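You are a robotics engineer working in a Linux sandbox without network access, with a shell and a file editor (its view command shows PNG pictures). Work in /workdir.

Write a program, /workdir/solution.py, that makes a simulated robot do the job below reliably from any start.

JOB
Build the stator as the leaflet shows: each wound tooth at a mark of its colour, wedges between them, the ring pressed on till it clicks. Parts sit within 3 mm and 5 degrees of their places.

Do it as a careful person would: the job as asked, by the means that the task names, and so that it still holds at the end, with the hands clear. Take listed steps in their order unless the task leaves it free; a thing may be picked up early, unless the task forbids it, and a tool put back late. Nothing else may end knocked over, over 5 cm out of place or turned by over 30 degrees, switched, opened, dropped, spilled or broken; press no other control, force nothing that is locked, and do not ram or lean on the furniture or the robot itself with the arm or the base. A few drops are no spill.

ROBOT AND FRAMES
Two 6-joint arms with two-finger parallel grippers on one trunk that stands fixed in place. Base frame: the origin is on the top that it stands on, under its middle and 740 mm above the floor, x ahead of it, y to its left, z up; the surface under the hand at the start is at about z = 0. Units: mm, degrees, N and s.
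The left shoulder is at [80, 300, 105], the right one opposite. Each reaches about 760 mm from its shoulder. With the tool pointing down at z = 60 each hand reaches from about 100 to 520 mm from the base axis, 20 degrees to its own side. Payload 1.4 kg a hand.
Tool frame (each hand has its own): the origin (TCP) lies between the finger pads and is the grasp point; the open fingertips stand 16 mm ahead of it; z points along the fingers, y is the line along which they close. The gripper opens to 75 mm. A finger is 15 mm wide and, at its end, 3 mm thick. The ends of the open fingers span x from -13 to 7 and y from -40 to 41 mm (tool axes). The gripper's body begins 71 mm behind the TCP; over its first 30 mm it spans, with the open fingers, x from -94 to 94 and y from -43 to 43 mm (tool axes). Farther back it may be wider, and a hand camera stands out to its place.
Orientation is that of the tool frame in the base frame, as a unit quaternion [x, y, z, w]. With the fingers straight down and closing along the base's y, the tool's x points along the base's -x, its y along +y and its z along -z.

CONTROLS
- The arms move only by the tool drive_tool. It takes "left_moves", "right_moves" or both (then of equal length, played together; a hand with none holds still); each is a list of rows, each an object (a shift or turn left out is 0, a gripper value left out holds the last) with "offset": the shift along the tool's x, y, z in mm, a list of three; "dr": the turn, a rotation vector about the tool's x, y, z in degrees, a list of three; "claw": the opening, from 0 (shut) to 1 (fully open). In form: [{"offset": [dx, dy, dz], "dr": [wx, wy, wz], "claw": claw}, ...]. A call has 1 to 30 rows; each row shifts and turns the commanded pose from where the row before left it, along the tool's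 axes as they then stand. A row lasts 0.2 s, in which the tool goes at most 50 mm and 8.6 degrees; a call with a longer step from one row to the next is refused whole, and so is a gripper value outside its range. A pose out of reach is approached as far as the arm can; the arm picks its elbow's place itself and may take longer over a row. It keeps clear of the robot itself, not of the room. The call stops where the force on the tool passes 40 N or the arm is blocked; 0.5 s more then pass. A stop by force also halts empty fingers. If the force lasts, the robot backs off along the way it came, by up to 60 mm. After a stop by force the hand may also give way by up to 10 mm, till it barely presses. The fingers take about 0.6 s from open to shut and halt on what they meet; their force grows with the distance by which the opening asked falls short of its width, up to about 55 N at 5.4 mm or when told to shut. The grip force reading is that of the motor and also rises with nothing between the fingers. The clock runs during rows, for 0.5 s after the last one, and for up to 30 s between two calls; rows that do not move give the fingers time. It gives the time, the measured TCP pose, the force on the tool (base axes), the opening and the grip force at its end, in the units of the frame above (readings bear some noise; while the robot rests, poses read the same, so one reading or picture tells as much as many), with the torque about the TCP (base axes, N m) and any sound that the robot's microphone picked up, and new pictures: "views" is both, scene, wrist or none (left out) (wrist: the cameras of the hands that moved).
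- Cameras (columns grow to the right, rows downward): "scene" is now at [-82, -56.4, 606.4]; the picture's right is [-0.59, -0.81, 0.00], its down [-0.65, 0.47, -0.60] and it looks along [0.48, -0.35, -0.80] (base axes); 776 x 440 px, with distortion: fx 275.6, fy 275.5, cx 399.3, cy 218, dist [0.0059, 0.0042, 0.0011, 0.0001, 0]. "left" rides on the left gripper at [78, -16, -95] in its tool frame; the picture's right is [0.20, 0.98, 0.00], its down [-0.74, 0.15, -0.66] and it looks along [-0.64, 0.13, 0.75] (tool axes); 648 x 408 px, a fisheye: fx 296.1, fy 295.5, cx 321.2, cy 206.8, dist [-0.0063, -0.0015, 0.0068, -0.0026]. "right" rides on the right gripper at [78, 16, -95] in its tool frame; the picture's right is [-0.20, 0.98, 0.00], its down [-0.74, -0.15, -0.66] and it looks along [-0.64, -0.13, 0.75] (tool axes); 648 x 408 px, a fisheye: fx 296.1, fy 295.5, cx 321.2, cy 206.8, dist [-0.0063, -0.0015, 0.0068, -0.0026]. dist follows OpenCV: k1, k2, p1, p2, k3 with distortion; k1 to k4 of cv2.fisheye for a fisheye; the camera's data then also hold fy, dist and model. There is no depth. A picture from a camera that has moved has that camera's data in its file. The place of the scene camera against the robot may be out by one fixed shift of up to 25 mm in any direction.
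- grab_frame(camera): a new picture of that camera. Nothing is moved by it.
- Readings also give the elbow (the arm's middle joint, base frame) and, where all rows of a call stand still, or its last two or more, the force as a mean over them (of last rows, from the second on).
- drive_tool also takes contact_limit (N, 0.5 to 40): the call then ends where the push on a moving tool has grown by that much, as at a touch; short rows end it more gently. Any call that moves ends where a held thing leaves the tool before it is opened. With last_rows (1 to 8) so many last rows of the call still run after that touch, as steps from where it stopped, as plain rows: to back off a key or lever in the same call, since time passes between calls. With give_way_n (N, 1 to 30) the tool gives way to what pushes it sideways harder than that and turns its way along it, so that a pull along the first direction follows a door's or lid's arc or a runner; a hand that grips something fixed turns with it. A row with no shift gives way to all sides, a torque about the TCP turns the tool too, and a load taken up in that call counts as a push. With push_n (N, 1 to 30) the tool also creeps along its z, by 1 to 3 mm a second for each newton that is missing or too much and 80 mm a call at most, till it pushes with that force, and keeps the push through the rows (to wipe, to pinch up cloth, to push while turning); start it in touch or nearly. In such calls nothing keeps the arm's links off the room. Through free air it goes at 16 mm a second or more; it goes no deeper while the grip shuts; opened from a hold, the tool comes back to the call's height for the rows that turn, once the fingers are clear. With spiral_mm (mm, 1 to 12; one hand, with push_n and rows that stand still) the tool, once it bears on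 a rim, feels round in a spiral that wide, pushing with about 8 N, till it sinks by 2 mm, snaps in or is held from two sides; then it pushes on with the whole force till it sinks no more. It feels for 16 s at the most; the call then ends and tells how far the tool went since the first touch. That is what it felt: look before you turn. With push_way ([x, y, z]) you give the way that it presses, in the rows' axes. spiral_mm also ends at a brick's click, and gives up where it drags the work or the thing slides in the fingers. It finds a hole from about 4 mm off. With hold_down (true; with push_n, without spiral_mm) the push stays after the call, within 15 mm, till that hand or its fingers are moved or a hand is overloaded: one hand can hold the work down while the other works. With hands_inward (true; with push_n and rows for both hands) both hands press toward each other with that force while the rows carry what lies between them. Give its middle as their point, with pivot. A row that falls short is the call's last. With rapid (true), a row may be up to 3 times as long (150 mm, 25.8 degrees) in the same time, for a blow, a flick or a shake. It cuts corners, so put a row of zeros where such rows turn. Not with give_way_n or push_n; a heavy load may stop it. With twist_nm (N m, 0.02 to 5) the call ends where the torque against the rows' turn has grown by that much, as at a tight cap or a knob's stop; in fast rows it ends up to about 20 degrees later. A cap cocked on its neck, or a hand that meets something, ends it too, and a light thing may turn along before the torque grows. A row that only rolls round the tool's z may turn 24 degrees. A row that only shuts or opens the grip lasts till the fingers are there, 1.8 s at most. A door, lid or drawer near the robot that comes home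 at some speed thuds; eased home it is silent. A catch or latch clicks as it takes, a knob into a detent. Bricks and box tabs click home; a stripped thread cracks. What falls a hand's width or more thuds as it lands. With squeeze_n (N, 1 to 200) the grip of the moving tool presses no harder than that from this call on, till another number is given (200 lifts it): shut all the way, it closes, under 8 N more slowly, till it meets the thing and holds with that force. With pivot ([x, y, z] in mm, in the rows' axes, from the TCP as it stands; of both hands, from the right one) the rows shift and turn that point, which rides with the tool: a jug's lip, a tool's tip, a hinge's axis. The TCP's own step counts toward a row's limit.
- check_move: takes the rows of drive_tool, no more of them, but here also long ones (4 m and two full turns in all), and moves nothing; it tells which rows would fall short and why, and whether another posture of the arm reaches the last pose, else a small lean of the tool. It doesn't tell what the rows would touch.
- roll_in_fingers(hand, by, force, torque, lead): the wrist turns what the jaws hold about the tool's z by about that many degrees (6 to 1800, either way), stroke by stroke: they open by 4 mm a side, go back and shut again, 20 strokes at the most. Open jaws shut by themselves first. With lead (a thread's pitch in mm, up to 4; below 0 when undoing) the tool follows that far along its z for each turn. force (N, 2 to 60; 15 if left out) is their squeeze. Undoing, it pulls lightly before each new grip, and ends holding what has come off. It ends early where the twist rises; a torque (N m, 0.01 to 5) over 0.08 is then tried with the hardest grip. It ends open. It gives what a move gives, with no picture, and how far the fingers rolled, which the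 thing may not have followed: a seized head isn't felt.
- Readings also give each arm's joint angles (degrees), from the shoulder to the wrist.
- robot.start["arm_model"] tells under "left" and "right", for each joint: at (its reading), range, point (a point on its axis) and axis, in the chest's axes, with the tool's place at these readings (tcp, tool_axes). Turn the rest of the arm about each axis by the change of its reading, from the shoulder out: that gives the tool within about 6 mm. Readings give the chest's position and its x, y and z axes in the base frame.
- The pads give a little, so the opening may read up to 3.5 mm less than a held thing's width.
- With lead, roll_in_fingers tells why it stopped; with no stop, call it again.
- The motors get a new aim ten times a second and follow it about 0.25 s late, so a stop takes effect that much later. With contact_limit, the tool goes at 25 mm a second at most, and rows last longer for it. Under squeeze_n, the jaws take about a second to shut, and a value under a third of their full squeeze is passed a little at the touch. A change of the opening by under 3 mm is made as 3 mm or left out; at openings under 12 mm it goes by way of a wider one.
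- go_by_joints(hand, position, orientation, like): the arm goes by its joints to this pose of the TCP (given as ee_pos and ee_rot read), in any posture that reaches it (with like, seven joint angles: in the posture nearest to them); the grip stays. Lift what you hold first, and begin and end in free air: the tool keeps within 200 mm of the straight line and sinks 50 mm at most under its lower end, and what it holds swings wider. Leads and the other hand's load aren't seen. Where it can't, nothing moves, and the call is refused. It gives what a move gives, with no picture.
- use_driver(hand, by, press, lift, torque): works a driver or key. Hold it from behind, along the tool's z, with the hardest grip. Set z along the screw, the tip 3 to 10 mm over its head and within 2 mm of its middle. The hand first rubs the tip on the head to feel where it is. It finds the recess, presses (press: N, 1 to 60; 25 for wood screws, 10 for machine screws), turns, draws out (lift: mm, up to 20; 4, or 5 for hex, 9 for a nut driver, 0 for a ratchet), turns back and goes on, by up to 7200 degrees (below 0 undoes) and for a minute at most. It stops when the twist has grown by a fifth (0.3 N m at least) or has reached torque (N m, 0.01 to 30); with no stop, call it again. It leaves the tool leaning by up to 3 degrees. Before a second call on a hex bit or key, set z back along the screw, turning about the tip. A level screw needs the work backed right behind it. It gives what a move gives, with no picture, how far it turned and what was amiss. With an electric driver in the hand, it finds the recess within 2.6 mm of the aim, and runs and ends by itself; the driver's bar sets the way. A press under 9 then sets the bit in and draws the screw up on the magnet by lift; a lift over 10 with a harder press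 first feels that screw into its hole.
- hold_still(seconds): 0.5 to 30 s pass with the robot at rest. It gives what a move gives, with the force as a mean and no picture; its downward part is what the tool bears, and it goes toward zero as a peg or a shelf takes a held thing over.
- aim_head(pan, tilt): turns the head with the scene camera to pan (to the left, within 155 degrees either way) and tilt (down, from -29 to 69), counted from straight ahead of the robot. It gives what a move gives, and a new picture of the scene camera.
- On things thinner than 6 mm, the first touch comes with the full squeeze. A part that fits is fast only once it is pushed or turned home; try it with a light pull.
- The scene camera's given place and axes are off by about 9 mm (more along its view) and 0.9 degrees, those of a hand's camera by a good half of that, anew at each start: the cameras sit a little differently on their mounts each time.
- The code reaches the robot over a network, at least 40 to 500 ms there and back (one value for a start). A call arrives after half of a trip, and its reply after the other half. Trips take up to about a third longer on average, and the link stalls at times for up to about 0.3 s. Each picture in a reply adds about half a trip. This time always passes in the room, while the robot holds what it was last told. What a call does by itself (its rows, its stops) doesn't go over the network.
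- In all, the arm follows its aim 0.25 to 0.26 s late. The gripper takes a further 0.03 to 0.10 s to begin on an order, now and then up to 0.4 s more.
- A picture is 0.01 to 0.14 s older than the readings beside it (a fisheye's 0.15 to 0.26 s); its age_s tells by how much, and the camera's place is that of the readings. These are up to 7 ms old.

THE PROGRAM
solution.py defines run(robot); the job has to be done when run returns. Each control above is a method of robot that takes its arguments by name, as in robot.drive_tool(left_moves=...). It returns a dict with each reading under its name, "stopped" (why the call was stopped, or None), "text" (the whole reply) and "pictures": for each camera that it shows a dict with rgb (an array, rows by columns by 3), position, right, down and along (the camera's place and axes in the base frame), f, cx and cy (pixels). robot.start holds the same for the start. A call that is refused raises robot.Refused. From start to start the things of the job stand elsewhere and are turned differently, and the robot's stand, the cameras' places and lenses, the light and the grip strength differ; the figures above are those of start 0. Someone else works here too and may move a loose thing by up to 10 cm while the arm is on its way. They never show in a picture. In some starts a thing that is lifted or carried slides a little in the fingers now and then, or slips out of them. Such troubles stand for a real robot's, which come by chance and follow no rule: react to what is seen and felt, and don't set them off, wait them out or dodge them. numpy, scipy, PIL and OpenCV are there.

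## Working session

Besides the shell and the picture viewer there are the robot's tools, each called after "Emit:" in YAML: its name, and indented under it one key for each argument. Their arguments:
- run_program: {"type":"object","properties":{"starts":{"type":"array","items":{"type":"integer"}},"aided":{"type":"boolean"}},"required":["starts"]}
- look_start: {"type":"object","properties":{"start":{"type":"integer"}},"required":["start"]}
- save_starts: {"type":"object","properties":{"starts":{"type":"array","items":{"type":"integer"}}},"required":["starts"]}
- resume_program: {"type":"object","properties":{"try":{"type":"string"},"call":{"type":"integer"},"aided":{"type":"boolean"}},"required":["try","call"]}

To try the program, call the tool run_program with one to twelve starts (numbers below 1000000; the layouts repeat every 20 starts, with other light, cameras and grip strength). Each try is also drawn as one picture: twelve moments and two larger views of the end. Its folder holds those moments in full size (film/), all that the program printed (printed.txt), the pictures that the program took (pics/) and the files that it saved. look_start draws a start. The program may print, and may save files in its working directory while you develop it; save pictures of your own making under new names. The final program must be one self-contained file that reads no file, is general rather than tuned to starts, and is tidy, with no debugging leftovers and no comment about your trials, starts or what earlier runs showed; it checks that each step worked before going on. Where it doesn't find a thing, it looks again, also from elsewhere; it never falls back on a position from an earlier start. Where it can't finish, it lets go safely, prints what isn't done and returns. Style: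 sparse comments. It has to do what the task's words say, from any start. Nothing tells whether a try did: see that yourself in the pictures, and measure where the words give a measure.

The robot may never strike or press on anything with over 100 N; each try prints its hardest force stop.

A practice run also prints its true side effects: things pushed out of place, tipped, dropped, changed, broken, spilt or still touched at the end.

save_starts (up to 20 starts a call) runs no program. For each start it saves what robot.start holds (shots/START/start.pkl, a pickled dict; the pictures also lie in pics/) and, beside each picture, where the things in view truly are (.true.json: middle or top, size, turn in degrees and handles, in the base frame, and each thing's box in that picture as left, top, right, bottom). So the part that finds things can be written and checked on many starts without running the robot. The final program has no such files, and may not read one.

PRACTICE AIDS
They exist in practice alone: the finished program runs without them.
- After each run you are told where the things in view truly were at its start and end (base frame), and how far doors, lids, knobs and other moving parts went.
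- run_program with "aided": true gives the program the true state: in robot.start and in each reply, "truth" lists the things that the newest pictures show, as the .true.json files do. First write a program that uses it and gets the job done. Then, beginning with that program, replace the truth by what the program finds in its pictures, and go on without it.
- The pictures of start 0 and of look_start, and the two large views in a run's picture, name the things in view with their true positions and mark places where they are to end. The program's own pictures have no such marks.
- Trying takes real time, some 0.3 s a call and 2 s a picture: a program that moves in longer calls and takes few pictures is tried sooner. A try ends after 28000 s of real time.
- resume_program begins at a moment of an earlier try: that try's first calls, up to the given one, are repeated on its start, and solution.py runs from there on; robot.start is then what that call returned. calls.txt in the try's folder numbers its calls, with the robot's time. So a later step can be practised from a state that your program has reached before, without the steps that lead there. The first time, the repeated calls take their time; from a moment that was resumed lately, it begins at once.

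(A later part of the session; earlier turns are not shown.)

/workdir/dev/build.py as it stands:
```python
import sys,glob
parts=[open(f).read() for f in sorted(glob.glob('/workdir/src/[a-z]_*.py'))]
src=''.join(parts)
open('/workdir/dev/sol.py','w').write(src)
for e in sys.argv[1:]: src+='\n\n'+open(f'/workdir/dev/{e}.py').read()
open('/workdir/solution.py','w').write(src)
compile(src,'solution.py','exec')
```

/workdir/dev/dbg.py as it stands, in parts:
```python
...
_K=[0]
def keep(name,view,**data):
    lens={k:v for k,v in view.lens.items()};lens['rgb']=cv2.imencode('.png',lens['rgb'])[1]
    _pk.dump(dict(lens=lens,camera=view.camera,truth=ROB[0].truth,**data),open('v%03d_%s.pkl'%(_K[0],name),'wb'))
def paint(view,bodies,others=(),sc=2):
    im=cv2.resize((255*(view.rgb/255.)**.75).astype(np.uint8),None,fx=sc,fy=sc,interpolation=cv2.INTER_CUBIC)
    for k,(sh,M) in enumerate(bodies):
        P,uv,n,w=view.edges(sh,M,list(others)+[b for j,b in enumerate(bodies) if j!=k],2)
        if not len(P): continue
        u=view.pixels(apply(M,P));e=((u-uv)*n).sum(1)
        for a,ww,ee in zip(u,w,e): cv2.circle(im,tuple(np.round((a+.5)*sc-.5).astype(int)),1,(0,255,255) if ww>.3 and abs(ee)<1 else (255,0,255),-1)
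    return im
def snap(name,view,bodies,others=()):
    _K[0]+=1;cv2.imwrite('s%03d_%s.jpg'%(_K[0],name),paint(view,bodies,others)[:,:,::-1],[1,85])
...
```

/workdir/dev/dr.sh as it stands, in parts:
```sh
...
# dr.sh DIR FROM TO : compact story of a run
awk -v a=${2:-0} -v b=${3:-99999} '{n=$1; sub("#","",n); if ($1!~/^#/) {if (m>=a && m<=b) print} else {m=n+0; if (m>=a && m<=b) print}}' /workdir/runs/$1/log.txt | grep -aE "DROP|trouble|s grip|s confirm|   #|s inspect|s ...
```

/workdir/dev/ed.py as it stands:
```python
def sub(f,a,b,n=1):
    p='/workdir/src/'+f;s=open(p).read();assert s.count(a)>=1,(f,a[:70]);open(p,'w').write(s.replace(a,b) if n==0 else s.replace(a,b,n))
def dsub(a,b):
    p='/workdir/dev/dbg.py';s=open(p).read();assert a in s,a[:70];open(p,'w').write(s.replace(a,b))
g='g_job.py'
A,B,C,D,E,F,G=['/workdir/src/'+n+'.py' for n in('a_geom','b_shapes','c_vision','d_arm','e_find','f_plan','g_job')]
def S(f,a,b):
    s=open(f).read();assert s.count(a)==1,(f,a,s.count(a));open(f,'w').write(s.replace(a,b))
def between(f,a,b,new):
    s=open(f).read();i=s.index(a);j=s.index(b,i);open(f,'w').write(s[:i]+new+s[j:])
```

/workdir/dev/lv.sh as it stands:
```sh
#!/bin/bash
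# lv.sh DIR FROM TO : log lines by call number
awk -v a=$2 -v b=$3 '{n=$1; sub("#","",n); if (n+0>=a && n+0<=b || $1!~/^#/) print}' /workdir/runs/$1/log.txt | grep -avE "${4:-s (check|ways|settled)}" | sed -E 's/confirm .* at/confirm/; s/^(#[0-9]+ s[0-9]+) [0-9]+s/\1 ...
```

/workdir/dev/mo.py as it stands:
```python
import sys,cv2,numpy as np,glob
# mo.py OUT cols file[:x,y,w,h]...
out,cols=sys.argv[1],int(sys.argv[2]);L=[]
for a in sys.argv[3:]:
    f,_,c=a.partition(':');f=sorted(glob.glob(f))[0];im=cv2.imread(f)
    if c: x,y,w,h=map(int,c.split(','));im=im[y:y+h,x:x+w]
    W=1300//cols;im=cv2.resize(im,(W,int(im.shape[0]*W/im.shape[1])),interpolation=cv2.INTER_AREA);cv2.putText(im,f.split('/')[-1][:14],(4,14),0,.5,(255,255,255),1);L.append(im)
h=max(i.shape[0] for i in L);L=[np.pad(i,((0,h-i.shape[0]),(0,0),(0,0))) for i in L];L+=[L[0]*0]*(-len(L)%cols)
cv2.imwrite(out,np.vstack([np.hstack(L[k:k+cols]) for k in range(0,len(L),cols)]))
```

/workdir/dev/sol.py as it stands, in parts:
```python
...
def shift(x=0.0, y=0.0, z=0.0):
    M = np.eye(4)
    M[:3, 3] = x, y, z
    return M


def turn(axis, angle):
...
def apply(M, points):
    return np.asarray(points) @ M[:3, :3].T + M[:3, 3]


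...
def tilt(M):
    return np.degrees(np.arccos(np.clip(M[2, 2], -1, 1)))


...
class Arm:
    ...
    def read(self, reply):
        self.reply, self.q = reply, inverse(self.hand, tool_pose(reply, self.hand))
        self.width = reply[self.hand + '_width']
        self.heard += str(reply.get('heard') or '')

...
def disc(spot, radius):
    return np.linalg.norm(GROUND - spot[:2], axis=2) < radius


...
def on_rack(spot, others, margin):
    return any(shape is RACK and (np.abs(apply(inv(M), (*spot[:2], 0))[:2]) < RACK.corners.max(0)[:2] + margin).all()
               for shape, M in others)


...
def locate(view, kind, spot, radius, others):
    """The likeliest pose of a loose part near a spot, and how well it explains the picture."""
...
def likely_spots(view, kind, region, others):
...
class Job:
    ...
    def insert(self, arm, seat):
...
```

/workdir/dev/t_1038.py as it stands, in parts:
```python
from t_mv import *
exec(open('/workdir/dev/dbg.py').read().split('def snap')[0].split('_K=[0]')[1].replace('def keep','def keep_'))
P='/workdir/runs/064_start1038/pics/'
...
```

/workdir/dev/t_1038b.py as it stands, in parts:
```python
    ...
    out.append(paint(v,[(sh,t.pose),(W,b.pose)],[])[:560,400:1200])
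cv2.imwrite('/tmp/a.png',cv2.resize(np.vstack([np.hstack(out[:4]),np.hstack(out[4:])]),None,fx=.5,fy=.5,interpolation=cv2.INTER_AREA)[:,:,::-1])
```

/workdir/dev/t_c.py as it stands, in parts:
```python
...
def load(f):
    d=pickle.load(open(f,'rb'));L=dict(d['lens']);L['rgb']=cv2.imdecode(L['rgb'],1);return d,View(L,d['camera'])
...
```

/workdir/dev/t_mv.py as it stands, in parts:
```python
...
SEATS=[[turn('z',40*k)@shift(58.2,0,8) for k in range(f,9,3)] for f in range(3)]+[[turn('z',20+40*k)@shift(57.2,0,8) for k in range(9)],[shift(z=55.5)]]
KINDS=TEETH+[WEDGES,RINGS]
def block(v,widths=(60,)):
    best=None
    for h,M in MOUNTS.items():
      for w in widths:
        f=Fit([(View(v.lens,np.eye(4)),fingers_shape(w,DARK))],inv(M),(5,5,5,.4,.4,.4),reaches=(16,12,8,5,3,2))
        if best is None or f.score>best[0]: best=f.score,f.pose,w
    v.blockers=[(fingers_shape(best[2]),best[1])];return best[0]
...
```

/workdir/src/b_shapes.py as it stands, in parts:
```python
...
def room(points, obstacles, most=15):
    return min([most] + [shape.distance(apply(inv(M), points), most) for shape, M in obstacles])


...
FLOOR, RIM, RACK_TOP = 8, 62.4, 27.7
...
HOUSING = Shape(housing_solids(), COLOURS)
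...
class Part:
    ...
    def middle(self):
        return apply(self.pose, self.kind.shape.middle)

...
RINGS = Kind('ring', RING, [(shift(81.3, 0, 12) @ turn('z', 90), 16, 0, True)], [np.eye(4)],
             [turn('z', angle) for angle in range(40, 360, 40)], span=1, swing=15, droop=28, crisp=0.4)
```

Emit:
run_program:
  starts: [402,406,408,411,414,417,403,410]
  aided: true

```text
start 402: the program ran to its end; ended at 280 s after 151 calls; force stops 0; side effects: none; picture: runs/067_start402/film.png
truly, at the start (base frame, mm): red wound tooth middle [419.0, 370.0, 34.0], turned -128.0 degrees; yellow wound tooth middle [140.0, 524.0, 34.0], turned 11.0 degrees; blue wound tooth middle [458.0, 461.0, 34.0], turned 26.0 degrees; red wound tooth middle [122.0, 427.0, 34.0], turned -16.0 degrees; yellow wound tooth middle [267.0, 571.0, 34.0], turned 6.0 degrees; blue wound tooth middle [364.0, 638.0, 34.0], turned 7.0 degrees; red wound tooth middle [196.0, 341.0, 34.0], turned 36.0 degrees; yellow wound tooth middle [237.0, 428.0, 34.0], turned -11.0 degrees; blue wound tooth middle [290.0, 344.0, 34.0], turned -34.0 degrees; cream spacer wedge middle [142.0, 100.0, 45.0], turned -87.0 degrees; cream spacer wedge middle [144.0, 48.0, 45.0], turned -87.0 degrees; cream spacer wedge middle [147.0, -4.0, 45.0], turned -87.0 degrees; cream spacer wedge middle [182.0, 102.0, 45.0], turned -87.0 degrees; cream spacer wedge middle [184.0, 50.0, 45.0], turned -87.0 degrees; cream spacer wedge middle [187.0, -2.0, 45.0], turned -87.0 degrees; cream spacer wedge middle [222.0, 104.0, 45.0], turned -87.0 degrees
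truly, at the end (base frame, mm): red wound tooth middle [297.0, 241.0, 42.0], turned -177.0 degrees; yellow wound tooth middle [142.0, 525.0, 34.0], turned 14.0 degrees; blue wound tooth middle [458.0, 461.0, 34.0], turned 26.0 degrees; red wound tooth middle [385.0, 189.0, 42.0], turned -62.0 degrees; yellow wound tooth middle [267.0, 571.0, 34.0], turned 6.0 degrees; blue wound tooth middle [364.0, 638.0, 34.0], turned 7.0 degrees; red wound tooth middle [383.0, 291.0, 42.0], turned 57.0 degrees; yellow wound tooth middle [237.0, 428.0, 34.0], turned -11.0 degrees; blue wound tooth middle [290.0, 344.0, 34.0], turned -34.0 degrees; cream spacer wedge middle [142.0, 100.0, 45.0], turned -87.0 degrees; cream spacer wedge middle [144.0, 48.0, 45.0], turned -87.0 degrees; cream spacer wedge middle [147.0, -4.0, 45.0], turned -87.0 degrees; cream spacer wedge middle [182.0, 102.0, 45.0], turned -87.0 degrees; cream spacer wedge middle [184.0, 50.0, 45.0], turned -87.0 degrees; cream spacer wedge middle [187.0, -2.0, 45.0], turned -87.0 degrees; cream spacer wedge middle [222.0, 104.0, 45.0], turned -87.0 degrees

start 406: the program ran to its end; ended at 481 s after 247 calls; force stops 0; side effects: none; picture: runs/067_start406/film.png
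truly, at the start (base frame, mm): red wound tooth middle [460.0, 77.0, 34.0], turned 168.0 degrees; yellow wound tooth middle [248.0, 325.0, 34.0], turned -16.0 degrees; blue wound tooth middle [432.0, 192.0, 34.0], turned -5.0 degrees; red wound tooth middle [232.0, 241.0, 34.0], turned -46.0 degrees; yellow wound tooth middle [349.0, 305.0, 34.0], turned 17.0 degrees; blue wound tooth middle [437.0, 267.0, 34.0], turned -26.0 degrees; red wound tooth middle [251.0, 84.0, 34.0], turned -28.0 degrees; yellow wound tooth middle [306.0, 240.0, 34.0], turned -153.0 degrees; blue wound tooth middle [393.0, 98.0, 34.0], turned -35.0 degrees; cream spacer wedge middle [151.0, -180.0, 45.0], turned -78.0 degrees; cream spacer wedge middle [162.0, -231.0, 45.0], turned -78.0 degrees; cream spacer wedge middle [173.0, -282.0, 45.0], turned -78.0 degrees; cream spacer wedge middle [191.0, -172.0, 45.0], turned -78.0 degrees; cream spacer wedge middle [201.0, -223.0, 45.0], turned -78.0 degrees; cream spacer wedge middle [212.0, -274.0, 45.0], turned -78.0 degrees; cream spacer wedge middle [230.0, -164.0, 45.0], turned -78.0 degrees
truly, at the end (base frame, mm): red wound tooth middle [384.0, -9.0, 42.0], turned 60.0 degrees; yellow wound tooth middle [197.0, 92.0, 17.0], turned 60.0 degrees; blue wound tooth middle [432.0, 192.0, 34.0], turned -5.0 degrees; red wound tooth middle [296.0, -60.0, 42.0], turned -180.0 degrees; yellow wound tooth middle [344.0, -3.0, 42.0], turned 97.0 degrees; blue wound tooth middle [437.0, 267.0, 34.0], turned -26.0 degrees; red wound tooth middle [383.0, -111.0, 42.0], turned -56.0 degrees; yellow wound tooth middle [306.0, 240.0, 34.0], turned -153.0 degrees; blue wound tooth middle [393.0, 98.0, 34.0], turned -35.0 degrees; cream spacer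 wedge middle [151.0, -180.0, 45.0], turned -78.0 degrees; cream spacer wedge middle [162.0, -231.0, 45.0], turned -78.0 degrees; cream spacer wedge middle [173.0, -282.0, 45.0], turned -78.0 degrees; cream spacer wedge middle [191.0, -172.0, 45.0], turned -78.0 degrees; cream spacer wedge middle [201.0, -223.0, 45.0], turned -78.0 degrees; cream spacer wedge middle [212.0, -274.0, 45.0], turned -78.0 degrees; cream spacer wedge middle [230.0, -164.0, 45.0], turned -78.0 degrees
Not done: 2 x yellow tooth to set, 3 x blue tooth to set, 9 x wedge to set, 1 x ring to set, the ring to press home; a finger has landed on the yellow tooth.

start 408: the program ran to its end; ended at 504 s after 241 calls; force stops 0; side effects: none; picture: runs/067_start408/film.png
truly, at the start (base frame, mm): red wound tooth middle [305.0, 256.0, 34.0], turned -23.0 degrees; blue wound tooth middle [419.0, 291.0, 34.0], turned 5.0 degrees; red wound tooth middle [266.0, 443.0, 34.0], turned 23.0 degrees; yellow wound tooth middle [348.0, 475.0, 34.0], turned -10.0 degrees; blue wound tooth middle [412.0, 407.0, 34.0], turned 24.0 degrees; red wound tooth middle [177.0, 216.0, 34.0], turned 38.0 degrees; yellow wound tooth middle [268.0, 368.0, 34.0], turned 8.0 degrees; blue wound tooth middle [329.0, 347.0, 34.0], turned -11.0 degrees; cream spacer wedge middle [103.0, 36.0, 45.0], turned -83.0 degrees; cream spacer wedge middle [109.0, -16.0, 45.0], turned -83.0 degrees; cream spacer wedge middle [115.0, -68.0, 45.0], turned -83.0 degrees; cream spacer wedge middle [142.0, 40.0, 45.0], turned -83.0 degrees; cream spacer wedge middle [148.0, -11.0, 45.0], turned -83.0 degrees; cream spacer wedge middle [154.0, -63.0, 45.0], turned -83.0 degrees; cream spacer wedge middle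 [182.0, 45.0, 45.0], turned -83.0 degrees; cream spacer wedge middle [188.0, -7.0, 45.0], turned -83.0 degrees
truly, at the end (base frame, mm): red wound tooth middle [296.0, 139.0, 42.0], turned 177.0 degrees; yellow wound tooth middle [152.0, 387.0, 34.0], turned -155.0 degrees; blue wound tooth middle [419.0, 291.0, 34.0], turned 5.0 degrees; red wound tooth middle [384.0, 90.0, 42.0], turned -60.0 degrees; yellow wound tooth middle [348.0, 475.0, 34.0], turned -10.0 degrees; blue wound tooth middle [412.0, 407.0, 34.0], turned 24.0 degrees; red wound tooth middle [385.0, 191.0, 42.0], turned 62.0 degrees; yellow wound tooth middle [268.0, 368.0, 34.0], turned 8.0 degrees; blue wound tooth middle [329.0, 347.0, 34.0], turned -11.0 degrees; cream spacer wedge middle [103.0, 36.0, 45.0], turned -83.0 degrees; cream spacer wedge middle [109.0, -16.0, 45.0], turned -83.0 degrees; cream spacer wedge middle [115.0, -68.0, 45.0], turned -83.0 degrees; cream spacer wedge middle [142.0, 40.0, 45.0], turned -83.0 degrees; cream spacer wedge middle [148.0, -11.0, 45.0], turned -83.0 degrees; cream spacer wedge middle [154.0, -63.0, 45.0], turned -83.0 degrees; cream spacer wedge middle [182.0, 45.0, 45.0], turned -83.0 degrees

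start 411: the program ran to its end; ended at 407 s after 447 calls; force stops 0; side effects: none; picture: runs/067_start411/film.png
truly, at the start (base frame, mm): red wound tooth middle [323.0, 163.0, 34.0], turned -33.0 degrees; yellow wound tooth middle [225.0, 395.0, 34.0], turned 19.0 degrees; blue wound tooth middle [419.0, 315.0, 34.0], turned 4.0 degrees; red wound tooth middle [164.0, 283.0, 34.0], turned 5.0 degrees; yellow wound tooth middle [281.0, 328.0, 34.0], turned -13.0 degrees; blue wound tooth middle [402.0, 433.0, 34.0], turned -11.0 degrees; red wound tooth middle [222.0, 205.0, 34.0], turned 26.0 degrees; yellow wound tooth middle [409.0, 250.0, 34.0], turned -140.0 degrees; blue wound tooth middle [403.0, 156.0, 34.0], turned 13.0 degrees; cream spacer wedge middle [146.0, -76.0, 45.0], turned -54.0 degrees; cream spacer wedge middle [176.0, -118.0, 45.0], turned -54.0 degrees; cream spacer wedge middle [207.0, -160.0, 45.0], turned -54.0 degrees; cream spacer wedge middle [178.0, -53.0, 45.0], turned -54.0 degrees; cream spacer wedge middle [208.0, -95.0, 45.0], turned -54.0 degrees; cream spacer wedge middle [239.0, -137.0, 45.0], turned -54.0 degrees; cream spacer wedge middle [210.0, -29.0, 45.0], turned -54.0 degrees
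truly, at the end (base frame, mm): red wound tooth middle [310.0, 49.0, 44.0], turned -64.0 degrees; yellow wound tooth middle [225.0, 395.0, 34.0], turned 19.0 degrees; blue wound tooth middle [419.0, 315.0, 34.0], turned 4.0 degrees; red wound tooth middle [164.0, 283.0, 34.0], turned 5.0 degrees; yellow wound tooth middle [281.0, 328.0, 34.0], turned -13.0 degrees; blue wound tooth middle [402.0, 433.0, 34.0], turned -11.0 degrees; red wound tooth middle [385.0, -10.0, 42.0], turned -63.0 degrees; yellow wound tooth middle [409.0, 250.0, 34.0], turned -140.0 degrees; blue wound tooth middle [403.0, 156.0, 34.0], turned 13.0 degrees; cream spacer wedge middle [146.0, -76.0, 45.0], turned -54.0 degrees; cream spacer wedge middle [176.0, -118.0, 45.0], turned -54.0 degrees; cream spacer wedge middle [207.0, -160.0, 45.0], turned -54.0 degrees; cream spacer wedge middle [178.0, -53.0, 45.0], turned -54.0 degrees; cream spacer wedge middle [208.0, -95.0, 45.0], turned -54.0 degrees; cream spacer wedge middle [239.0, -137.0, 45.0], turned -54.0 degrees; cream spacer wedge middle [210.0, -29.0, 45.0], turned -54.0 degrees
Not done: 2 x red tooth to set, 3 x yellow tooth to set, 3 x blue tooth to set, 9 x wedge to set, 1 x ring to set, the ring to press home; the red tooth is not where it was.

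start 414: the program ran to its end; ended at 545 s after 353 calls; force stops 0; side effects: none; picture: runs/067_start414/film.png
truly, at the start (base frame, mm): red wound tooth middle [397.0, 10.0, 34.0], turned 67.0 degrees; yellow wound tooth middle [53.0, -94.0, 34.0], turned 49.0 degrees; blue wound tooth middle [297.0, 82.0, 34.0], turned 38.0 degrees; red wound tooth middle [222.0, -188.0, 34.0], turned 93.0 degrees; yellow wound tooth middle [186.0, -30.0, 34.0], turned 26.0 degrees; blue wound tooth middle [192.0, 95.0, 34.0], turned 69.0 degrees; red wound tooth middle [312.0, -116.0, 34.0], turned -169.0 degrees; yellow wound tooth middle [243.0, 37.0, 34.0], turned 1.0 degrees; blue wound tooth middle [259.0, -57.0, 34.0], turned 64.0 degrees; cream spacer wedge middle [354.0, -360.0, 45.0], turned -18.0 degrees; cream spacer wedge middle [404.0, -375.0, 45.0], turned -18.0 degrees; cream spacer wedge middle [453.0, -391.0, 45.0], turned -18.0 degrees; cream spacer wedge middle [366.0, -322.0, 45.0], turned -18.0 degrees; cream spacer wedge middle [416.0, -337.0, 45.0], turned -18.0 degrees; cream spacer wedge middle [465.0, -353.0, 45.0], turned -18.0 degrees; cream spacer wedge middle [378.0, -284.0, 45.0], turned -18.0 degrees
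truly, at the end (base frame, mm): red wound tooth middle [491.0, -160.0, 42.0], turned -15.0 degrees; yellow wound tooth middle [488.0, -120.0, 42.0], turned 26.0 degrees; blue wound tooth middle [297.0, 82.0, 34.0], turned 38.0 degrees; red wound tooth middle [419.0, -88.0, 42.0], turned 104.0 degrees; yellow wound tooth middle [387.0, -112.0, 42.0], turned 143.0 degrees; blue wound tooth middle [192.0, 95.0, 34.0], turned 69.0 degrees; red wound tooth middle [394.0, -187.0, 42.0], turned -136.0 degrees; yellow wound tooth middle [430.0, -204.0, 42.0], turned -97.0 degrees; blue wound tooth middle [258.0, -56.0, 34.0], turned 59.0 degrees; cream spacer wedge middle [354.0, -360.0, 45.0], turned -18.0 degrees; cream spacer wedge middle [404.0, -375.0, 45.0], turned -18.0 degrees; cream spacer wedge middle [453.0, -391.0, 45.0], turned -18.0 degrees; cream spacer wedge middle [366.0, -322.0, 45.0], turned -18.0 degrees; cream spacer wedge middle [416.0, -337.0, 45.0], turned -18.0 degrees; cream spacer wedge middle [465.0, -353.0, 45.0], turned -18.0 degrees; cream spacer wedge middle [378.0, -284.0, 45.0], turned -18.0 degrees

start 417: the program ran to its end; ended at 354 s after 243 calls; force stops 0; side effects: none; picture: runs/067_start417/film.png
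truly, at the start (base frame, mm): red wound tooth middle [431.0, 224.0, 34.0], turned 3.0 degrees; blue wound tooth middle [431.0, 299.0, 34.0], turned 80.0 degrees; red wound tooth middle [193.0, 282.0, 34.0], turned -33.0 degrees; yellow wound tooth middle [260.0, 360.0, 34.0], turned -3.0 degrees; blue wound tooth middle [429.0, 408.0, 34.0], turned 7.0 degrees; red wound tooth middle [214.0, 152.0, 34.0], turned -75.0 degrees; yellow wound tooth middle [267.0, 285.0, 34.0], turned -24.0 degrees; blue wound tooth middle [342.0, 192.0, 34.0], turned -27.0 degrees; cream spacer wedge middle [94.0, -71.0, 45.0], turned -64.0 degrees; cream spacer wedge middle [117.0, -118.0, 45.0], turned -64.0 degrees; cream spacer wedge middle [140.0, -164.0, 45.0], turned -64.0 degrees; cream spacer wedge middle [129.0, -53.0, 45.0], turned -64.0 degrees; cream spacer wedge middle [153.0, -100.0, 45.0], turned -64.0 degrees; cream spacer wedge middle [176.0, -146.0, 45.0], turned -64.0 degrees; cream spacer wedge middle [165.0, -35.0, 45.0], turned -64.0 degrees; cream spacer wedge middle [188.0, -82.0, 45.0], turned -64.0 degrees
truly, at the end (base frame, mm): red wound tooth middle [384.0, -11.0, 42.0], turned -58.0 degrees; yellow wound tooth middle [410.0, 21.0, 42.0], turned -22.0 degrees; blue wound tooth middle [431.0, 299.0, 34.0], turned 80.0 degrees; red wound tooth middle [296.0, 41.0, 42.0], turned -177.0 degrees; yellow wound tooth middle [311.0, 1.0, 42.0], turned -144.0 degrees; blue wound tooth middle [429.0, 408.0, 34.0], turned 7.0 degrees; red wound tooth middle [385.0, 91.0, 42.0], turned 60.0 degrees; yellow wound tooth middle [345.0, 98.0, 42.0], turned 100.0 degrees; blue wound tooth middle [342.0, 192.0, 34.0], turned -27.0 degrees; cream spacer wedge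 middle [94.0, -71.0, 45.0], turned -64.0 degrees; cream spacer wedge middle [117.0, -118.0, 45.0], turned -64.0 degrees; cream spacer wedge middle [140.0, -164.0, 45.0], turned -64.0 degrees; cream spacer wedge middle [129.0, -53.0, 45.0], turned -64.0 degrees; cream spacer wedge middle [153.0, -100.0, 45.0], turned -64.0 degrees; cream spacer wedge middle [176.0, -146.0, 45.0], turned -64.0 degrees; cream spacer wedge middle [165.0, -35.0, 45.0], turned -64.0 degrees

start 403: the program ran to its end; ended at 358 s after 491 calls; force stops 0; side effects: none; picture: runs/067_start403/film.png
truly, at the start (base frame, mm): red wound tooth middle [433.0, -125.0, 34.0], turned -168.0 degrees; yellow wound tooth middle [121.0, -13.0, 34.0], turned 17.0 degrees; blue wound tooth middle [416.0, 13.0, 34.0], turned -14.0 degrees; red wound tooth middle [240.0, 9.0, 34.0], turned -6.0 degrees; yellow wound tooth middle [353.0, 112.0, 34.0], turned -21.0 degrees; blue wound tooth middle [280.0, 125.0, 34.0], turned 18.0 degrees; red wound tooth middle [125.0, -195.0, 34.0], turned 156.0 degrees; yellow wound tooth middle [254.0, -91.0, 34.0], turned -97.0 degrees; blue wound tooth middle [240.0, -163.0, 34.0], turned 35.0 degrees; cream spacer wedge middle [133.0, -447.0, 45.0], turned -62.0 degrees; cream spacer wedge middle [158.0, -493.0, 45.0], turned -62.0 degrees; cream spacer wedge middle [182.0, -539.0, 45.0], turned -62.0 degrees; cream spacer wedge middle [169.0, -428.0, 45.0], turned -62.0 degrees; cream spacer wedge middle [193.0, -474.0, 45.0], turned -62.0 degrees; cream spacer wedge middle [218.0, -520.0, 45.0], turned -62.0 degrees; cream spacer wedge middle [204.0, -410.0, 45.0], turned -62.0 degrees
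truly, at the end (base frame, mm): red wound tooth middle [296.0, -259.0, 42.0], turned -178.0 degrees; yellow wound tooth middle [121.0, -13.0, 34.0], turned 17.0 degrees; blue wound tooth middle [416.0, 13.0, 34.0], turned -14.0 degrees; red wound tooth middle [385.0, -310.0, 42.0], turned -63.0 degrees; yellow wound tooth middle [353.0, 112.0, 34.0], turned -21.0 degrees; blue wound tooth middle [280.0, 125.0, 34.0], turned 18.0 degrees; red wound tooth middle [384.0, -209.0, 42.0], turned 59.0 degrees; yellow wound tooth middle [254.0, -91.0, 34.0], turned -97.0 degrees; blue wound tooth middle [240.0, -163.0, 34.0], turned 35.0 degrees; cream spacer wedge middle [133.0, -447.0, 45.0], turned -62.0 degrees; cream spacer wedge middle [158.0, -493.0, 45.0], turned -62.0 degrees; cream spacer wedge middle [182.0, -539.0, 45.0], turned -62.0 degrees; cream spacer wedge middle [169.0, -428.0, 45.0], turned -62.0 degrees; cream spacer wedge middle [193.0, -474.0, 45.0], turned -62.0 degrees; cream spacer wedge middle [218.0, -520.0, 45.0], turned -62.0 degrees; cream spacer wedge middle [204.0, -410.0, 45.0], turned -62.0 degrees

start 410: the program ran to its end; ended at 316 s after 214 calls; force stops 0; side effects: none; picture: runs/067_start410/film.png
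truly, at the start (base frame, mm): red wound tooth middle [436.0, 280.0, 34.0], turned -4.0 degrees; yellow wound tooth middle [153.0, 446.0, 34.0], turned 22.0 degrees; blue wound tooth middle [462.0, 358.0, 34.0], turned 35.0 degrees; red wound tooth middle [161.0, 310.0, 34.0], turned -105.0 degrees; yellow wound tooth middle [320.0, 512.0, 34.0], turned -49.0 degrees; blue wound tooth middle [464.0, 510.0, 34.0], turned -13.0 degrees; red wound tooth middle [293.0, 254.0, 34.0], turned -4.0 degrees; yellow wound tooth middle [277.0, 436.0, 34.0], turned -29.0 degrees; blue wound tooth middle [378.0, 379.0, 34.0], turned 115.0 degrees; cream spacer wedge middle [104.0, 14.0, 45.0], turned -86.0 degrees; cream spacer wedge middle [107.0, -38.0, 45.0], turned -86.0 degrees; cream spacer wedge middle [111.0, -90.0, 45.0], turned -86.0 degrees; cream spacer wedge middle [144.0, 17.0, 45.0], turned -86.0 degrees; cream spacer wedge middle [147.0, -35.0, 45.0], turned -86.0 degrees; cream spacer wedge middle [151.0, -87.0, 45.0], turned -86.0 degrees; cream spacer wedge middle [183.0, 20.0, 45.0], turned -86.0 degrees
truly, at the end (base frame, mm): red wound tooth middle [385.0, 90.0, 42.0], turned -63.0 degrees; yellow wound tooth middle [153.0, 446.0, 34.0], turned 22.0 degrees; blue wound tooth middle [462.0, 358.0, 34.0], turned 35.0 degrees; red wound tooth middle [383.0, 191.0, 42.0], turned 56.0 degrees; yellow wound tooth middle [320.0, 512.0, 34.0], turned -49.0 degrees; blue wound tooth middle [464.0, 510.0, 34.0], turned -13.0 degrees; red wound tooth middle [297.0, 140.0, 42.0], turned 180.0 degrees; yellow wound tooth middle [277.0, 436.0, 34.0], turned -29.0 degrees; blue wound tooth middle [378.0, 379.0, 34.0], turned 115.0 degrees; cream spacer wedge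 middle [104.0, 14.0, 45.0], turned -86.0 degrees; cream spacer wedge middle [107.0, -38.0, 45.0], turned -86.0 degrees; cream spacer wedge middle [111.0, -90.0, 45.0], turned -86.0 degrees; cream spacer wedge middle [144.0, 17.0, 45.0], turned -86.0 degrees; cream spacer wedge middle [147.0, -35.0, 45.0], turned -86.0 degrees; cream spacer wedge middle [151.0, -87.0, 45.0], turned -86.0 degrees; cream spacer wedge middle [183.0, 20.0, 45.0], turned -86.0 degrees
```

```bash
cd /workdir && cp /tmp/solution_064.py /tmp/keep.py; for s in 402 406 408 411 414 417 403 410; do echo "== $s"; awk '/DROP/{p=1} p' runs/067_start$s/log.txt | grep -aE "DROP|trouble|s inside|s inspect|s grip|s stand|Error" | sed -E 's/^(#[0-9]+ s[0-9]+) [0-9]+s/\1/; s/\.[0-9]([] ])/\1/g' | head -$([ $s = 406 -o $s = 411 ] && echo 32 || echo 7) | cut -c1-130; done
```

```text
== 402
DROP 1 at [1 0 147]
#61 s8 trouble dropped @[354 244 147]
#65 s10 inside [20 -12 27] tilt 91 TRUE [22 -14 27] 90
#67 s11 inspect 0.57 [377 236 27] yaw 138 tilt 90 up [-0 0] moved 5 TRUE [376 230 27] 90
#71 s13 grip w 41 off [2 0 0]
#74 s13 stand [223 -120] 90.00 6.00
#85 s14 inspect 0.54 [118 425 35] yaw -15 tilt 1 up [-0 -0] moved 10
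== 406
DROP 4 at [-28 19 140]
#123 s20 trouble dropped @[324 -35 140]
#127 s22 inside [-8 -4 22] tilt 90 TRUE [-6 -8 25] 90
#129 s23 inspect 0.23 [342 -55 24] yaw -163 tilt 90 up [0 1] moved 6 TRUE [347 -63 25] 90
#133 s26 inspect 0.52 [342 -61 22] yaw -163 tilt 89 up [0 1] moved 17 TRUE [347 -63 25] 90
#142 s29 trouble a finger has landed on the yellow tooth @[347 -61 37]
#148 s31 inside [-7 -5 22] tilt 90 TRUE [-6 -8 25] 90
#150 s32 inspect 0.23 [342 -56 24] yaw -163 tilt 90 up [0 -1] moved 5 TRUE [344 -3 42] 0
#154 s35 inspect 0.30 [339 -44 24] yaw -163 tilt 91 up [0 1] moved 4 TRUE [347 -63 25] 90
#165 s37 grip w 38 off [5 -5 -4]
#168 s37 stand [401 -273] 90.00 35.03
#176 s39 inspect 0.55 [402 -303 13] yaw 1 tilt 91 up [0 -1] moved 5 TRUE [404 -307 17] 90
#186 s41 grip w 38 off [3 -0 2]
#189 s41 stand [189 95] 0.00 50.00
#198 s42 inspect 0.51 [192 103 36] yaw 150 tilt 179 up [0 -0] moved 10
#201 s44 inspect 0.48 [194 109 38] yaw 147 tilt 179 up [0 -0] moved 6
#205 s45 grip w 38 off [-0 -0 0]
#208 s45 stand [169 124] 90.00 40.83
#230 s46 inspect 0.61 [133 129 20] yaw 91 tilt 90 up [0 -1] moved 6 TRUE [143 126 17] 90
#236 s48 grip w 38 off [1 0 -1]
#239 s48 stand [218 77] 90.00 9.00
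== 408
DROP 1 at [-14 -14 149]
#62 s7 trouble dropped @[349 129 149]
#66 s9 inside  TRUE [-50 -15 40] 36
#68 s10 inside [-50 -10 43] tilt 1 TRUE [-50 -15 40] 36
#70 s11 inspect 0.28 [300 133 43] yaw 173 tilt 2 up [-0 -0] moved 14
#72 s12 inspect 0.23 [317 115 39] yaw 165 tilt 91 up [-0 -0] moved 25 TRUE [314 129 40] 36
#75 s14 inspect 0.15 [334 199 23] yaw 179 tilt 90 up [-0 -0] moved 87 TRUE [314 129 40] 36
== 411
DROP 1 at [-20 -1 152]
#63 s7 trouble dropped @[335 40 152]
#67 s9 inside  TRUE [-45 6 44] 31
#69 s10 inside [-47 18 45] tilt 5 TRUE [-45 6 44] 31
#71 s11 inspect 0.30 [301 61 40] yaw -61 tilt 1 up [0 -0] moved 8
#73 s12 inspect 0.25 [300 58 35] yaw -67 tilt 1 up [0 -0] moved 6
#74 s13 trouble the red tooth is not where it was @[301 67 107]
#78 s15 inside  TRUE [-45 6 44] 31
#80 s16 inside [-47 19 43] tilt 4 TRUE [-45 6 44] 31
#158 s17 inspect 0.60 [157 284 33] yaw 5 tilt 1 up [-0 -0] moved 8
#203 s18 trouble a finger has landed on the red tooth @[168 284 59]
#209 s20 inside  TRUE [-45 6 44] 31
#211 s21 inside [-47 19 44] tilt 5 TRUE [-45 6 44] 31
#213 s22 inspect 0.30 [302 63 41] yaw -58 tilt 1 up [0 0] moved 7
#215 s23 inspect 0.29 [300 59 37] yaw -66 tilt 2 up [0 -0] moved 6
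#219 s24 trouble a finger has landed on the red tooth @[301 64 78]
#224 s26 inside  TRUE [-45 6 44] 31
#226 s27 inside [-47 18 44] tilt 5 TRUE [-45 6 44] 31
#355 s28 inspect 0.60 [157 284 33] yaw 5 tilt 1 up [-0 -0] moved 7
#429 s29 trouble a finger has landed on the red tooth @[167 285 58]
#435 s31 inside  TRUE [-45 6 44] 31
#437 s32 inside [-47 19 43] tilt 5 TRUE [-45 6 44] 31
#439 s33 inspect 0.29 [302 62 40] yaw -59 tilt 1 up [0 -0] moved 6
#441 s34 inspect 0.24 [313 62 26] yaw -124 tilt 91 up [1 -0] moved 18 TRUE [310 49 44] 31
#443 s36 inspect 0.21 [300 61 40] yaw -65 tilt 2 up [0 -0] moved 19
#444 s37 trouble the red tooth is not where it was @[325 55 106]
== 414
== 417
DROP 5 at [0 -18 147]
#213 s24 trouble dropped @[347 25 147]
#217 s26 inside [10 3 40] tilt 1 TRUE [20 3 42] 0
#219 s27 inspect 0.41 [357 50 42] yaw -43 tilt 1 up [-0 0] moved 4
#222 s27 grip w 38 off [1 -0 2]
== 403
DROP 2 at [17 -3 145]
#446 s16 trouble dropped @[356 -272 145]
#450 s18 inside [-5 -3 25] tilt 90 TRUE [-42 8 42] 0 [12 7 27] 90
#452 s19 inspect 0.46 [335 -269 27] yaw 24 tilt 89 up [1 -0] moved 4 TRUE [351 -261 27] 90
#456 s22 inspect 0.17 [359 -273 27] yaw -86 tilt 90 up [1 0] moved 7 TRUE [385 -310 42] 0
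#462 s24 grip w 37 off [15 -3 -9]
#465 s24 stand [285 -1] 0.00 56.00
== 410
DROP 1 at [-17 15 150]
#62 s7 trouble dropped @[338 157 150]
#66 s9 inside [9 21 24] tilt 90 TRUE [11 20 25] 90
#68 s10 inspect 0.57 [369 166 23] yaw -59 tilt 91 up [0 -1] moved 5 TRUE [367 162 25] 90
#72 s13 inspect 0.58 [368 165 23] yaw -60 tilt 90 up [0 -1] moved 3 TRUE [367 162 25] 90
#80 s15 grip w 41 off [2 1 0]
#83 s15 stand [159 101] 90.00 9.00
```

```bash
cd /workdir && python dev/mo.py /tmp/m.png 3 "runs/067_start411/s010_*.jpg:200,0,900,600" "runs/067_start411/s011_*.jpg:200,0,900,600" "runs/067_start408/s010_*.jpg:200,0,900,600" "runs/067_start406/s023_*.jpg:200,0,900,600" "runs/067_start406/s042_*.jpg:200,0,900,600" "runs/067_start411/s018_*.jpg:200,0,900,600"; bash dev/lv.sh 067_start411 150 204 "s (check|ways)" 170; bash dev/lv.sh 067_start406 127 250 "s (check|ways|settled|inspect|grip)" 150; grep -ac "s check" runs/067_start403/log.txt
```

```text
DROP 1 at [-20.4 -1.4 152.5]
#156 s16 plan red tooth [164.3 281.2] left w35 cost 23.8 roll 7 tilt 30 -> table
#158 s17 inspect 0.60 [157.6 284.7 33.7] yaw 5 tilt 1 up [-0.0 -0.0] moved 8
#158 s17 cap 387 trust 0 facing 0.99 tilt 1 -> 1 TRUE 0
#198 s17 plan red tooth [157.6 284.7] left w35 cost 29.5 roll 7 tilt 31 -> table
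#200 s17 settled 1 [0.0 -0.3 -3.0] [-1.3 -0.6 -0.6]
#202 s17 settled 1 [7.2 0.5 5.4] [2.5 -3.9 24.5]
#203 s18 trouble a finger has landed on the red tooth @[168.7 284.6 59.4]
DROP 4 at [-28.8 19.6 140.7]
#127 s22 inside [-8.2 -4.8 22.3] tilt 90 TRUE [-6.7 -8.3 25.0] 90
#127 s22 plan yellow tooth [345.4 -59.5] right w38 cost 21.3 roll 79 tilt 36 -> table
#129 s24 cap 1 trust 0 facing -0.83 tilt 90 -> 90 TRUE 90
#131 s25 cap 84 trust 1 facing -0.70 tilt 90 -> 90 TRUE 90
#131 s25 plan yellow tooth [341.2 -44.9] right w38 cost 14.6 roll -104 tilt 14 -> table
#133 s27 cap 113 trust 84 facing 0.40 tilt 89 -> 89 TRUE 90
#133 s27 plan yellow tooth [342.8 -61.7] right w38 cost 18.2 roll -103 tilt 15 -> table
#135 s28 closer 0.46 0.69 [2.6 -10.1 0.3 3.2]
#142 s29 trouble a finger has landed on the yellow tooth @[347.4 -61.1 37.8]
#146 s30 survey yel[304.5 244.2] rin[571.3 -265.9] blu[434.4 271.3] blu[428.6 196.7] blu[391.4 102.2] rack [204.5 -218.5] screens [756.0 -52.0 0.0] [5
#148 s31 inside [-7.9 -5.2 22.7] tilt 90 TRUE [-6.7 -8.3 25.0] 90
#148 s31 plan yellow tooth [345.8 -59.9] right w38 cost 20.8 roll 78 tilt 36 -> table
#150 s33 cap -1 trust 0 facing 0.83 tilt 90 -> 90 TRUE 0
#152 s34 cap 83 trust 1 facing -0.69 tilt 90 -> 90 TRUE 90
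#152 s34 plan yellow tooth [341.2 -48.1] right w38 cost 20.2 roll 76 tilt 35 -> table
#154 s36 cap 196 trust 83 facing -0.83 tilt 91 -> 91 TRUE 90
#154 s36 plan yellow tooth [339.4 -44.9] right w38 cost 25.9 roll 71 tilt 34 -> table
#156 s37 closer 0.28 0.79 [2.7 -9.6 1.2 0.6]
#168 s37 stand [401.4 -273.0] 90.00 35.03
#170 s38 held 0.46 dhold [0.3 1.0 -2.1 -1.0 0.3 -0.9]
#174 s38 plan yellow tooth [402.0 -307.0] right w38 cost 0.0 roll -54 tilt 41 -> table
#176 s40 cap -80 trust 100 facing -0.39 tilt 91 -> 89 TRUE 90
#176 s40 plan yellow tooth [402.7 -303.2] right w38 cost 0.0 roll -55 tilt 40 -> table
#178 s41 closer 0.54 0.83 [0.6 1.2 -0.0 0.6]
#189 s41 stand [189.0 95.0] 0.00 50.00
#196 s41 plan yellow tooth [188.5 95.3] right w38 cost 0.0 roll -9 tilt 0 -> seat 160
#198 s43 cap 235 trust 80 facing -0.87 tilt 179 -> 179 TRUE 180
#199 s43 plan yellow tooth [192.7 103.9] right w38 cost 0.0 roll -9 tilt 50 -> table
#201 s45 cap 142 trust 100 facing -0.34 tilt 179 -> 179 TRUE 180
#202 s45 plan yellow tooth [194.7 109.2] right w38 cost 0.0 roll -12 tilt 50 -> table
#208 s45 stand [169.0 124.4] 90.00 40.83
#228 s45 plan yellow tooth [135.0 125.0] right w38 cost 0.0 roll 96 tilt 9 -> table
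#230 s47 cap 99 trust 100 facing -0.30 tilt 90 -> 90 TRUE 90
#232 s47 plan yellow tooth [133.6 129.9] right w38 cost 0.0 roll 96 tilt 10 -> table
#234 s48 closer 0.56 0.82 [2.0 -0.6 -0.1 1.6]
#239 s48 stand [218.1 77.5] 90.00 9.00
#246 s48 end filled [3, 1, 0, 0, 0] clicked False t 475 teeth in 4
342
```

View /tmp/m.png

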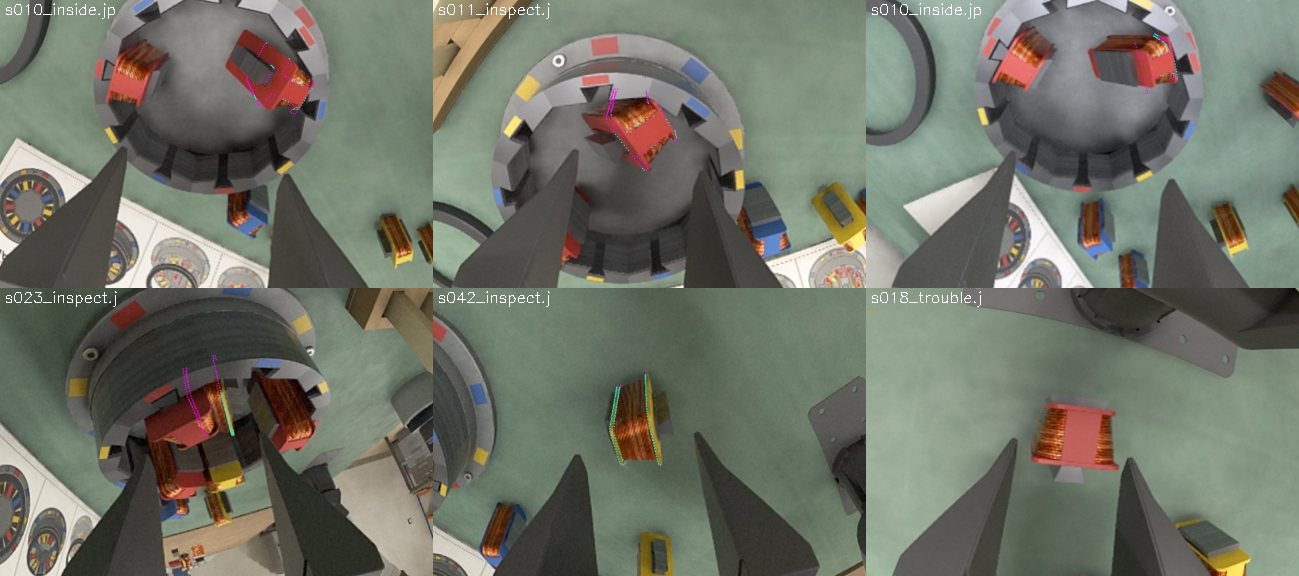

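```bash
cd /workdir/dev && python - <<'EOF'
from ed import *
S(E,"""    if on_rack(spot, others, 25):
        rests += [(RACK_TOP, rest) for rest in kind.rests if rest[2, 2] < 0.9]
""","""    if floor:  # it may lean against the wall
        rests += [(floor, grounded(kind.shape, turn(axis, angle))) for axis in 'xy' for angle in (-33, 33)]
    elif on_rack(spot, others, 25):
        rests += [(RACK_TOP, rest) for rest in kind.rests if rest[2, 2] < 0.9]
""")
S(E,"""    up = np.abs(M[2, :3]) > 0.8
    return np.r_[np.where(up, 4, 10), np.where(up, 0.05 if kind is RINGS else 12, 2)]
""","""    up, leans = np.abs(M[2, :3]) > 0.8, 0.3 < abs(M[2, 2]) < 0.95
    return np.r_[np.where(up, 4, 10), np.where(up | leans, 0.05 if kind is RINGS else 12, 2)]
""")
S(B,"""def lying(shape, angle):
    M = turn('y', 90) @ turn('z', -angle) @ shift(*-shape.middle)
    return shift(z=-apply(M, shape.corners)[:, 2].min()) @ M
""","""def grounded(shape, rotation):
    M = rotation @ shift(*-shape.middle)
    return shift(z=-apply(M, shape.corners)[:, 2].min()) @ M


def lying(shape, angle):
    return grounded(shape, turn('y', 90) @ turn('z', -angle))
""")
EOF
cd /workdir && python dev/build.py dbg x_drop3 && cat > /tmp/t4.py <<'EOF'
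import sys,time
sys.path.insert(0,'/workdir/dev')
from t_mv import *
exec(open('/workdir/dev/dbg.py').read().split('def snap')[0].split('_K=[0]')[1].replace('def keep','def keep_'))
out=[]
for f in sorted(glob.glob('/workdir/runs/067_*/v*_inside.pkl')):
    if not any(k in f for k in('402','403','410','417','406/v020','406/v021','406/v022','408/v00','408/v01','411/v00','411/v010')): continue
    d,v=load(f);v.blockers=[];block(v,(75,));H=d['housing'];kind=[k for k in KINDS if k.name==d['kind']][0]
    others=[(HOUSING,H)]+[(k.shape,H@p) for k,ps,fl in zip(KINDS,SEATS,d['filled']) for p,x in zip(ps,fl) if x]
    t0=time.time();mid=apply(H,(0,0,30));o=''
    for spot in itertools.islice(likely_spots(v,kind,disc(mid,66),others),6):
        w,M=locate(v,kind,spot,30,others)
        if M is not None:
            p=Part(kind,M);o+=' | %.2f %s tilt %.0f room %.0f'%(w,p.middle-H[:3,3],tilt(M),room(p.middle[None],others))
            if '408' in f or '411' in f: out.append(paint(v,[(kind.shape,M)],others)[:500,300:1000])
    T=[(np.array(t['centre'])-H[:3,3],t['tilt']) for t in d['truth'] if kind.name.split()[0] in t['name'] and np.linalg.norm(np.array(t['centre'][:2])-H[:2,3])<100 and (t['tilt']>5 or np.linalg.norm(np.array(t['centre'][:2])-H[:2,3])<38)]
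    print(f[18:],'%.1fs'%(time.time()-t0),o,'TRUE',T)
out=out[:8];out+=[out[0]*0]*(-len(out)%4)
cv2.imwrite('/tmp/a.png',cv2.resize(np.vstack([np.hstack(out[k:k+4]) for k in range(0,len(out),4)]),None,fx=.5,fy=.5,interpolation=cv2.INTER_AREA)[:,:,::-1])
EOF
OMP_NUM_THREADS=1 python /tmp/t4.py
```

```text
start402/v010_inside.pkl 3.3s  | 0.59 [ 20.3 -12.2  27. ] tilt 91 room 15 | 0.59 [ 20.3 -12.2  26.9] tilt 91 room 15 TRUE [(array([ 22.1, -14.3,  27. ]), 90)]
start403/v018_inside.pkl 3.2s  | 0.59 [-4.8 -4.8 23.1] tilt 90 room 14 | 0.59 [-5.1 -3.4 25.6] tilt 90 room 15 TRUE [(array([12.7,  7.4, 27. ]), 90)]
start406/v022_inside.pkl 3.2s  | 0.56 [-8.3 -4.8 22.3] tilt 90 room 14 | 0.56 [-8.2 -4.8 22.3] tilt 90 room 14 TRUE [(array([-6.7, -8.3, 25. ]), 90)]
start408/v009_inside.pkl 4.3s  | 0.49 [-43.9 -13.   39.8] tilt 35 room 15 | 0.49 [-43.9 -12.9  39.9] tilt 35 room 15 TRUE [(array([-50.1, -15.5,  40. ]), 36)]
start408/v010_inside.pkl 3.8s  | 0.52 [-41.7 -10.4  40.7] tilt 35 room 15 | 0.52 [-41.7 -10.5  40.8] tilt 35 room 15 TRUE [(array([-50.1, -15.5,  40. ]), 36)]
start408/v017_inside.pkl 4.2s  | 0.49 [-44.  -13.6  41.1] tilt 35 room 15 | 0.49 [-44.  -13.5  41.3] tilt 34 room 15 TRUE [(array([-50.1, -15.5,  40. ]), 36)]
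start410/v009_inside.pkl 3.5s  | 0.50 [ 6.2 21.4 33.6] tilt 124 room 15 | 0.50 [ 9.2 21.8 24.7] tilt 90 room 15 TRUE [(array([11.2, 20. , 25. ]), 90)]
start411/v009_inside.pkl 3.8s  | 0.48 [-47.5   6.4  44.1] tilt 31 room 15 | 0.47 [-47.5   6.5  44.2] tilt 31 room 15 TRUE [(array([-45.9,   6.8,  44. ]), 31)]
start411/v010_inside.pkl 3.0s  | 0.58 [-44.8  11.1  44.1] tilt 30 room 15 | 0.58 [-44.8  11.1  44.3] tilt 30 room 15 TRUE [(array([-45.9,   6.8,  44. ]), 31)]
start417/v026_inside.pkl 0.3s  | 0.46 [10.5  3.4 40.7] tilt 1 room 15 TRUE [(array([20.1,  3.8, 42. ]), 0)]
```

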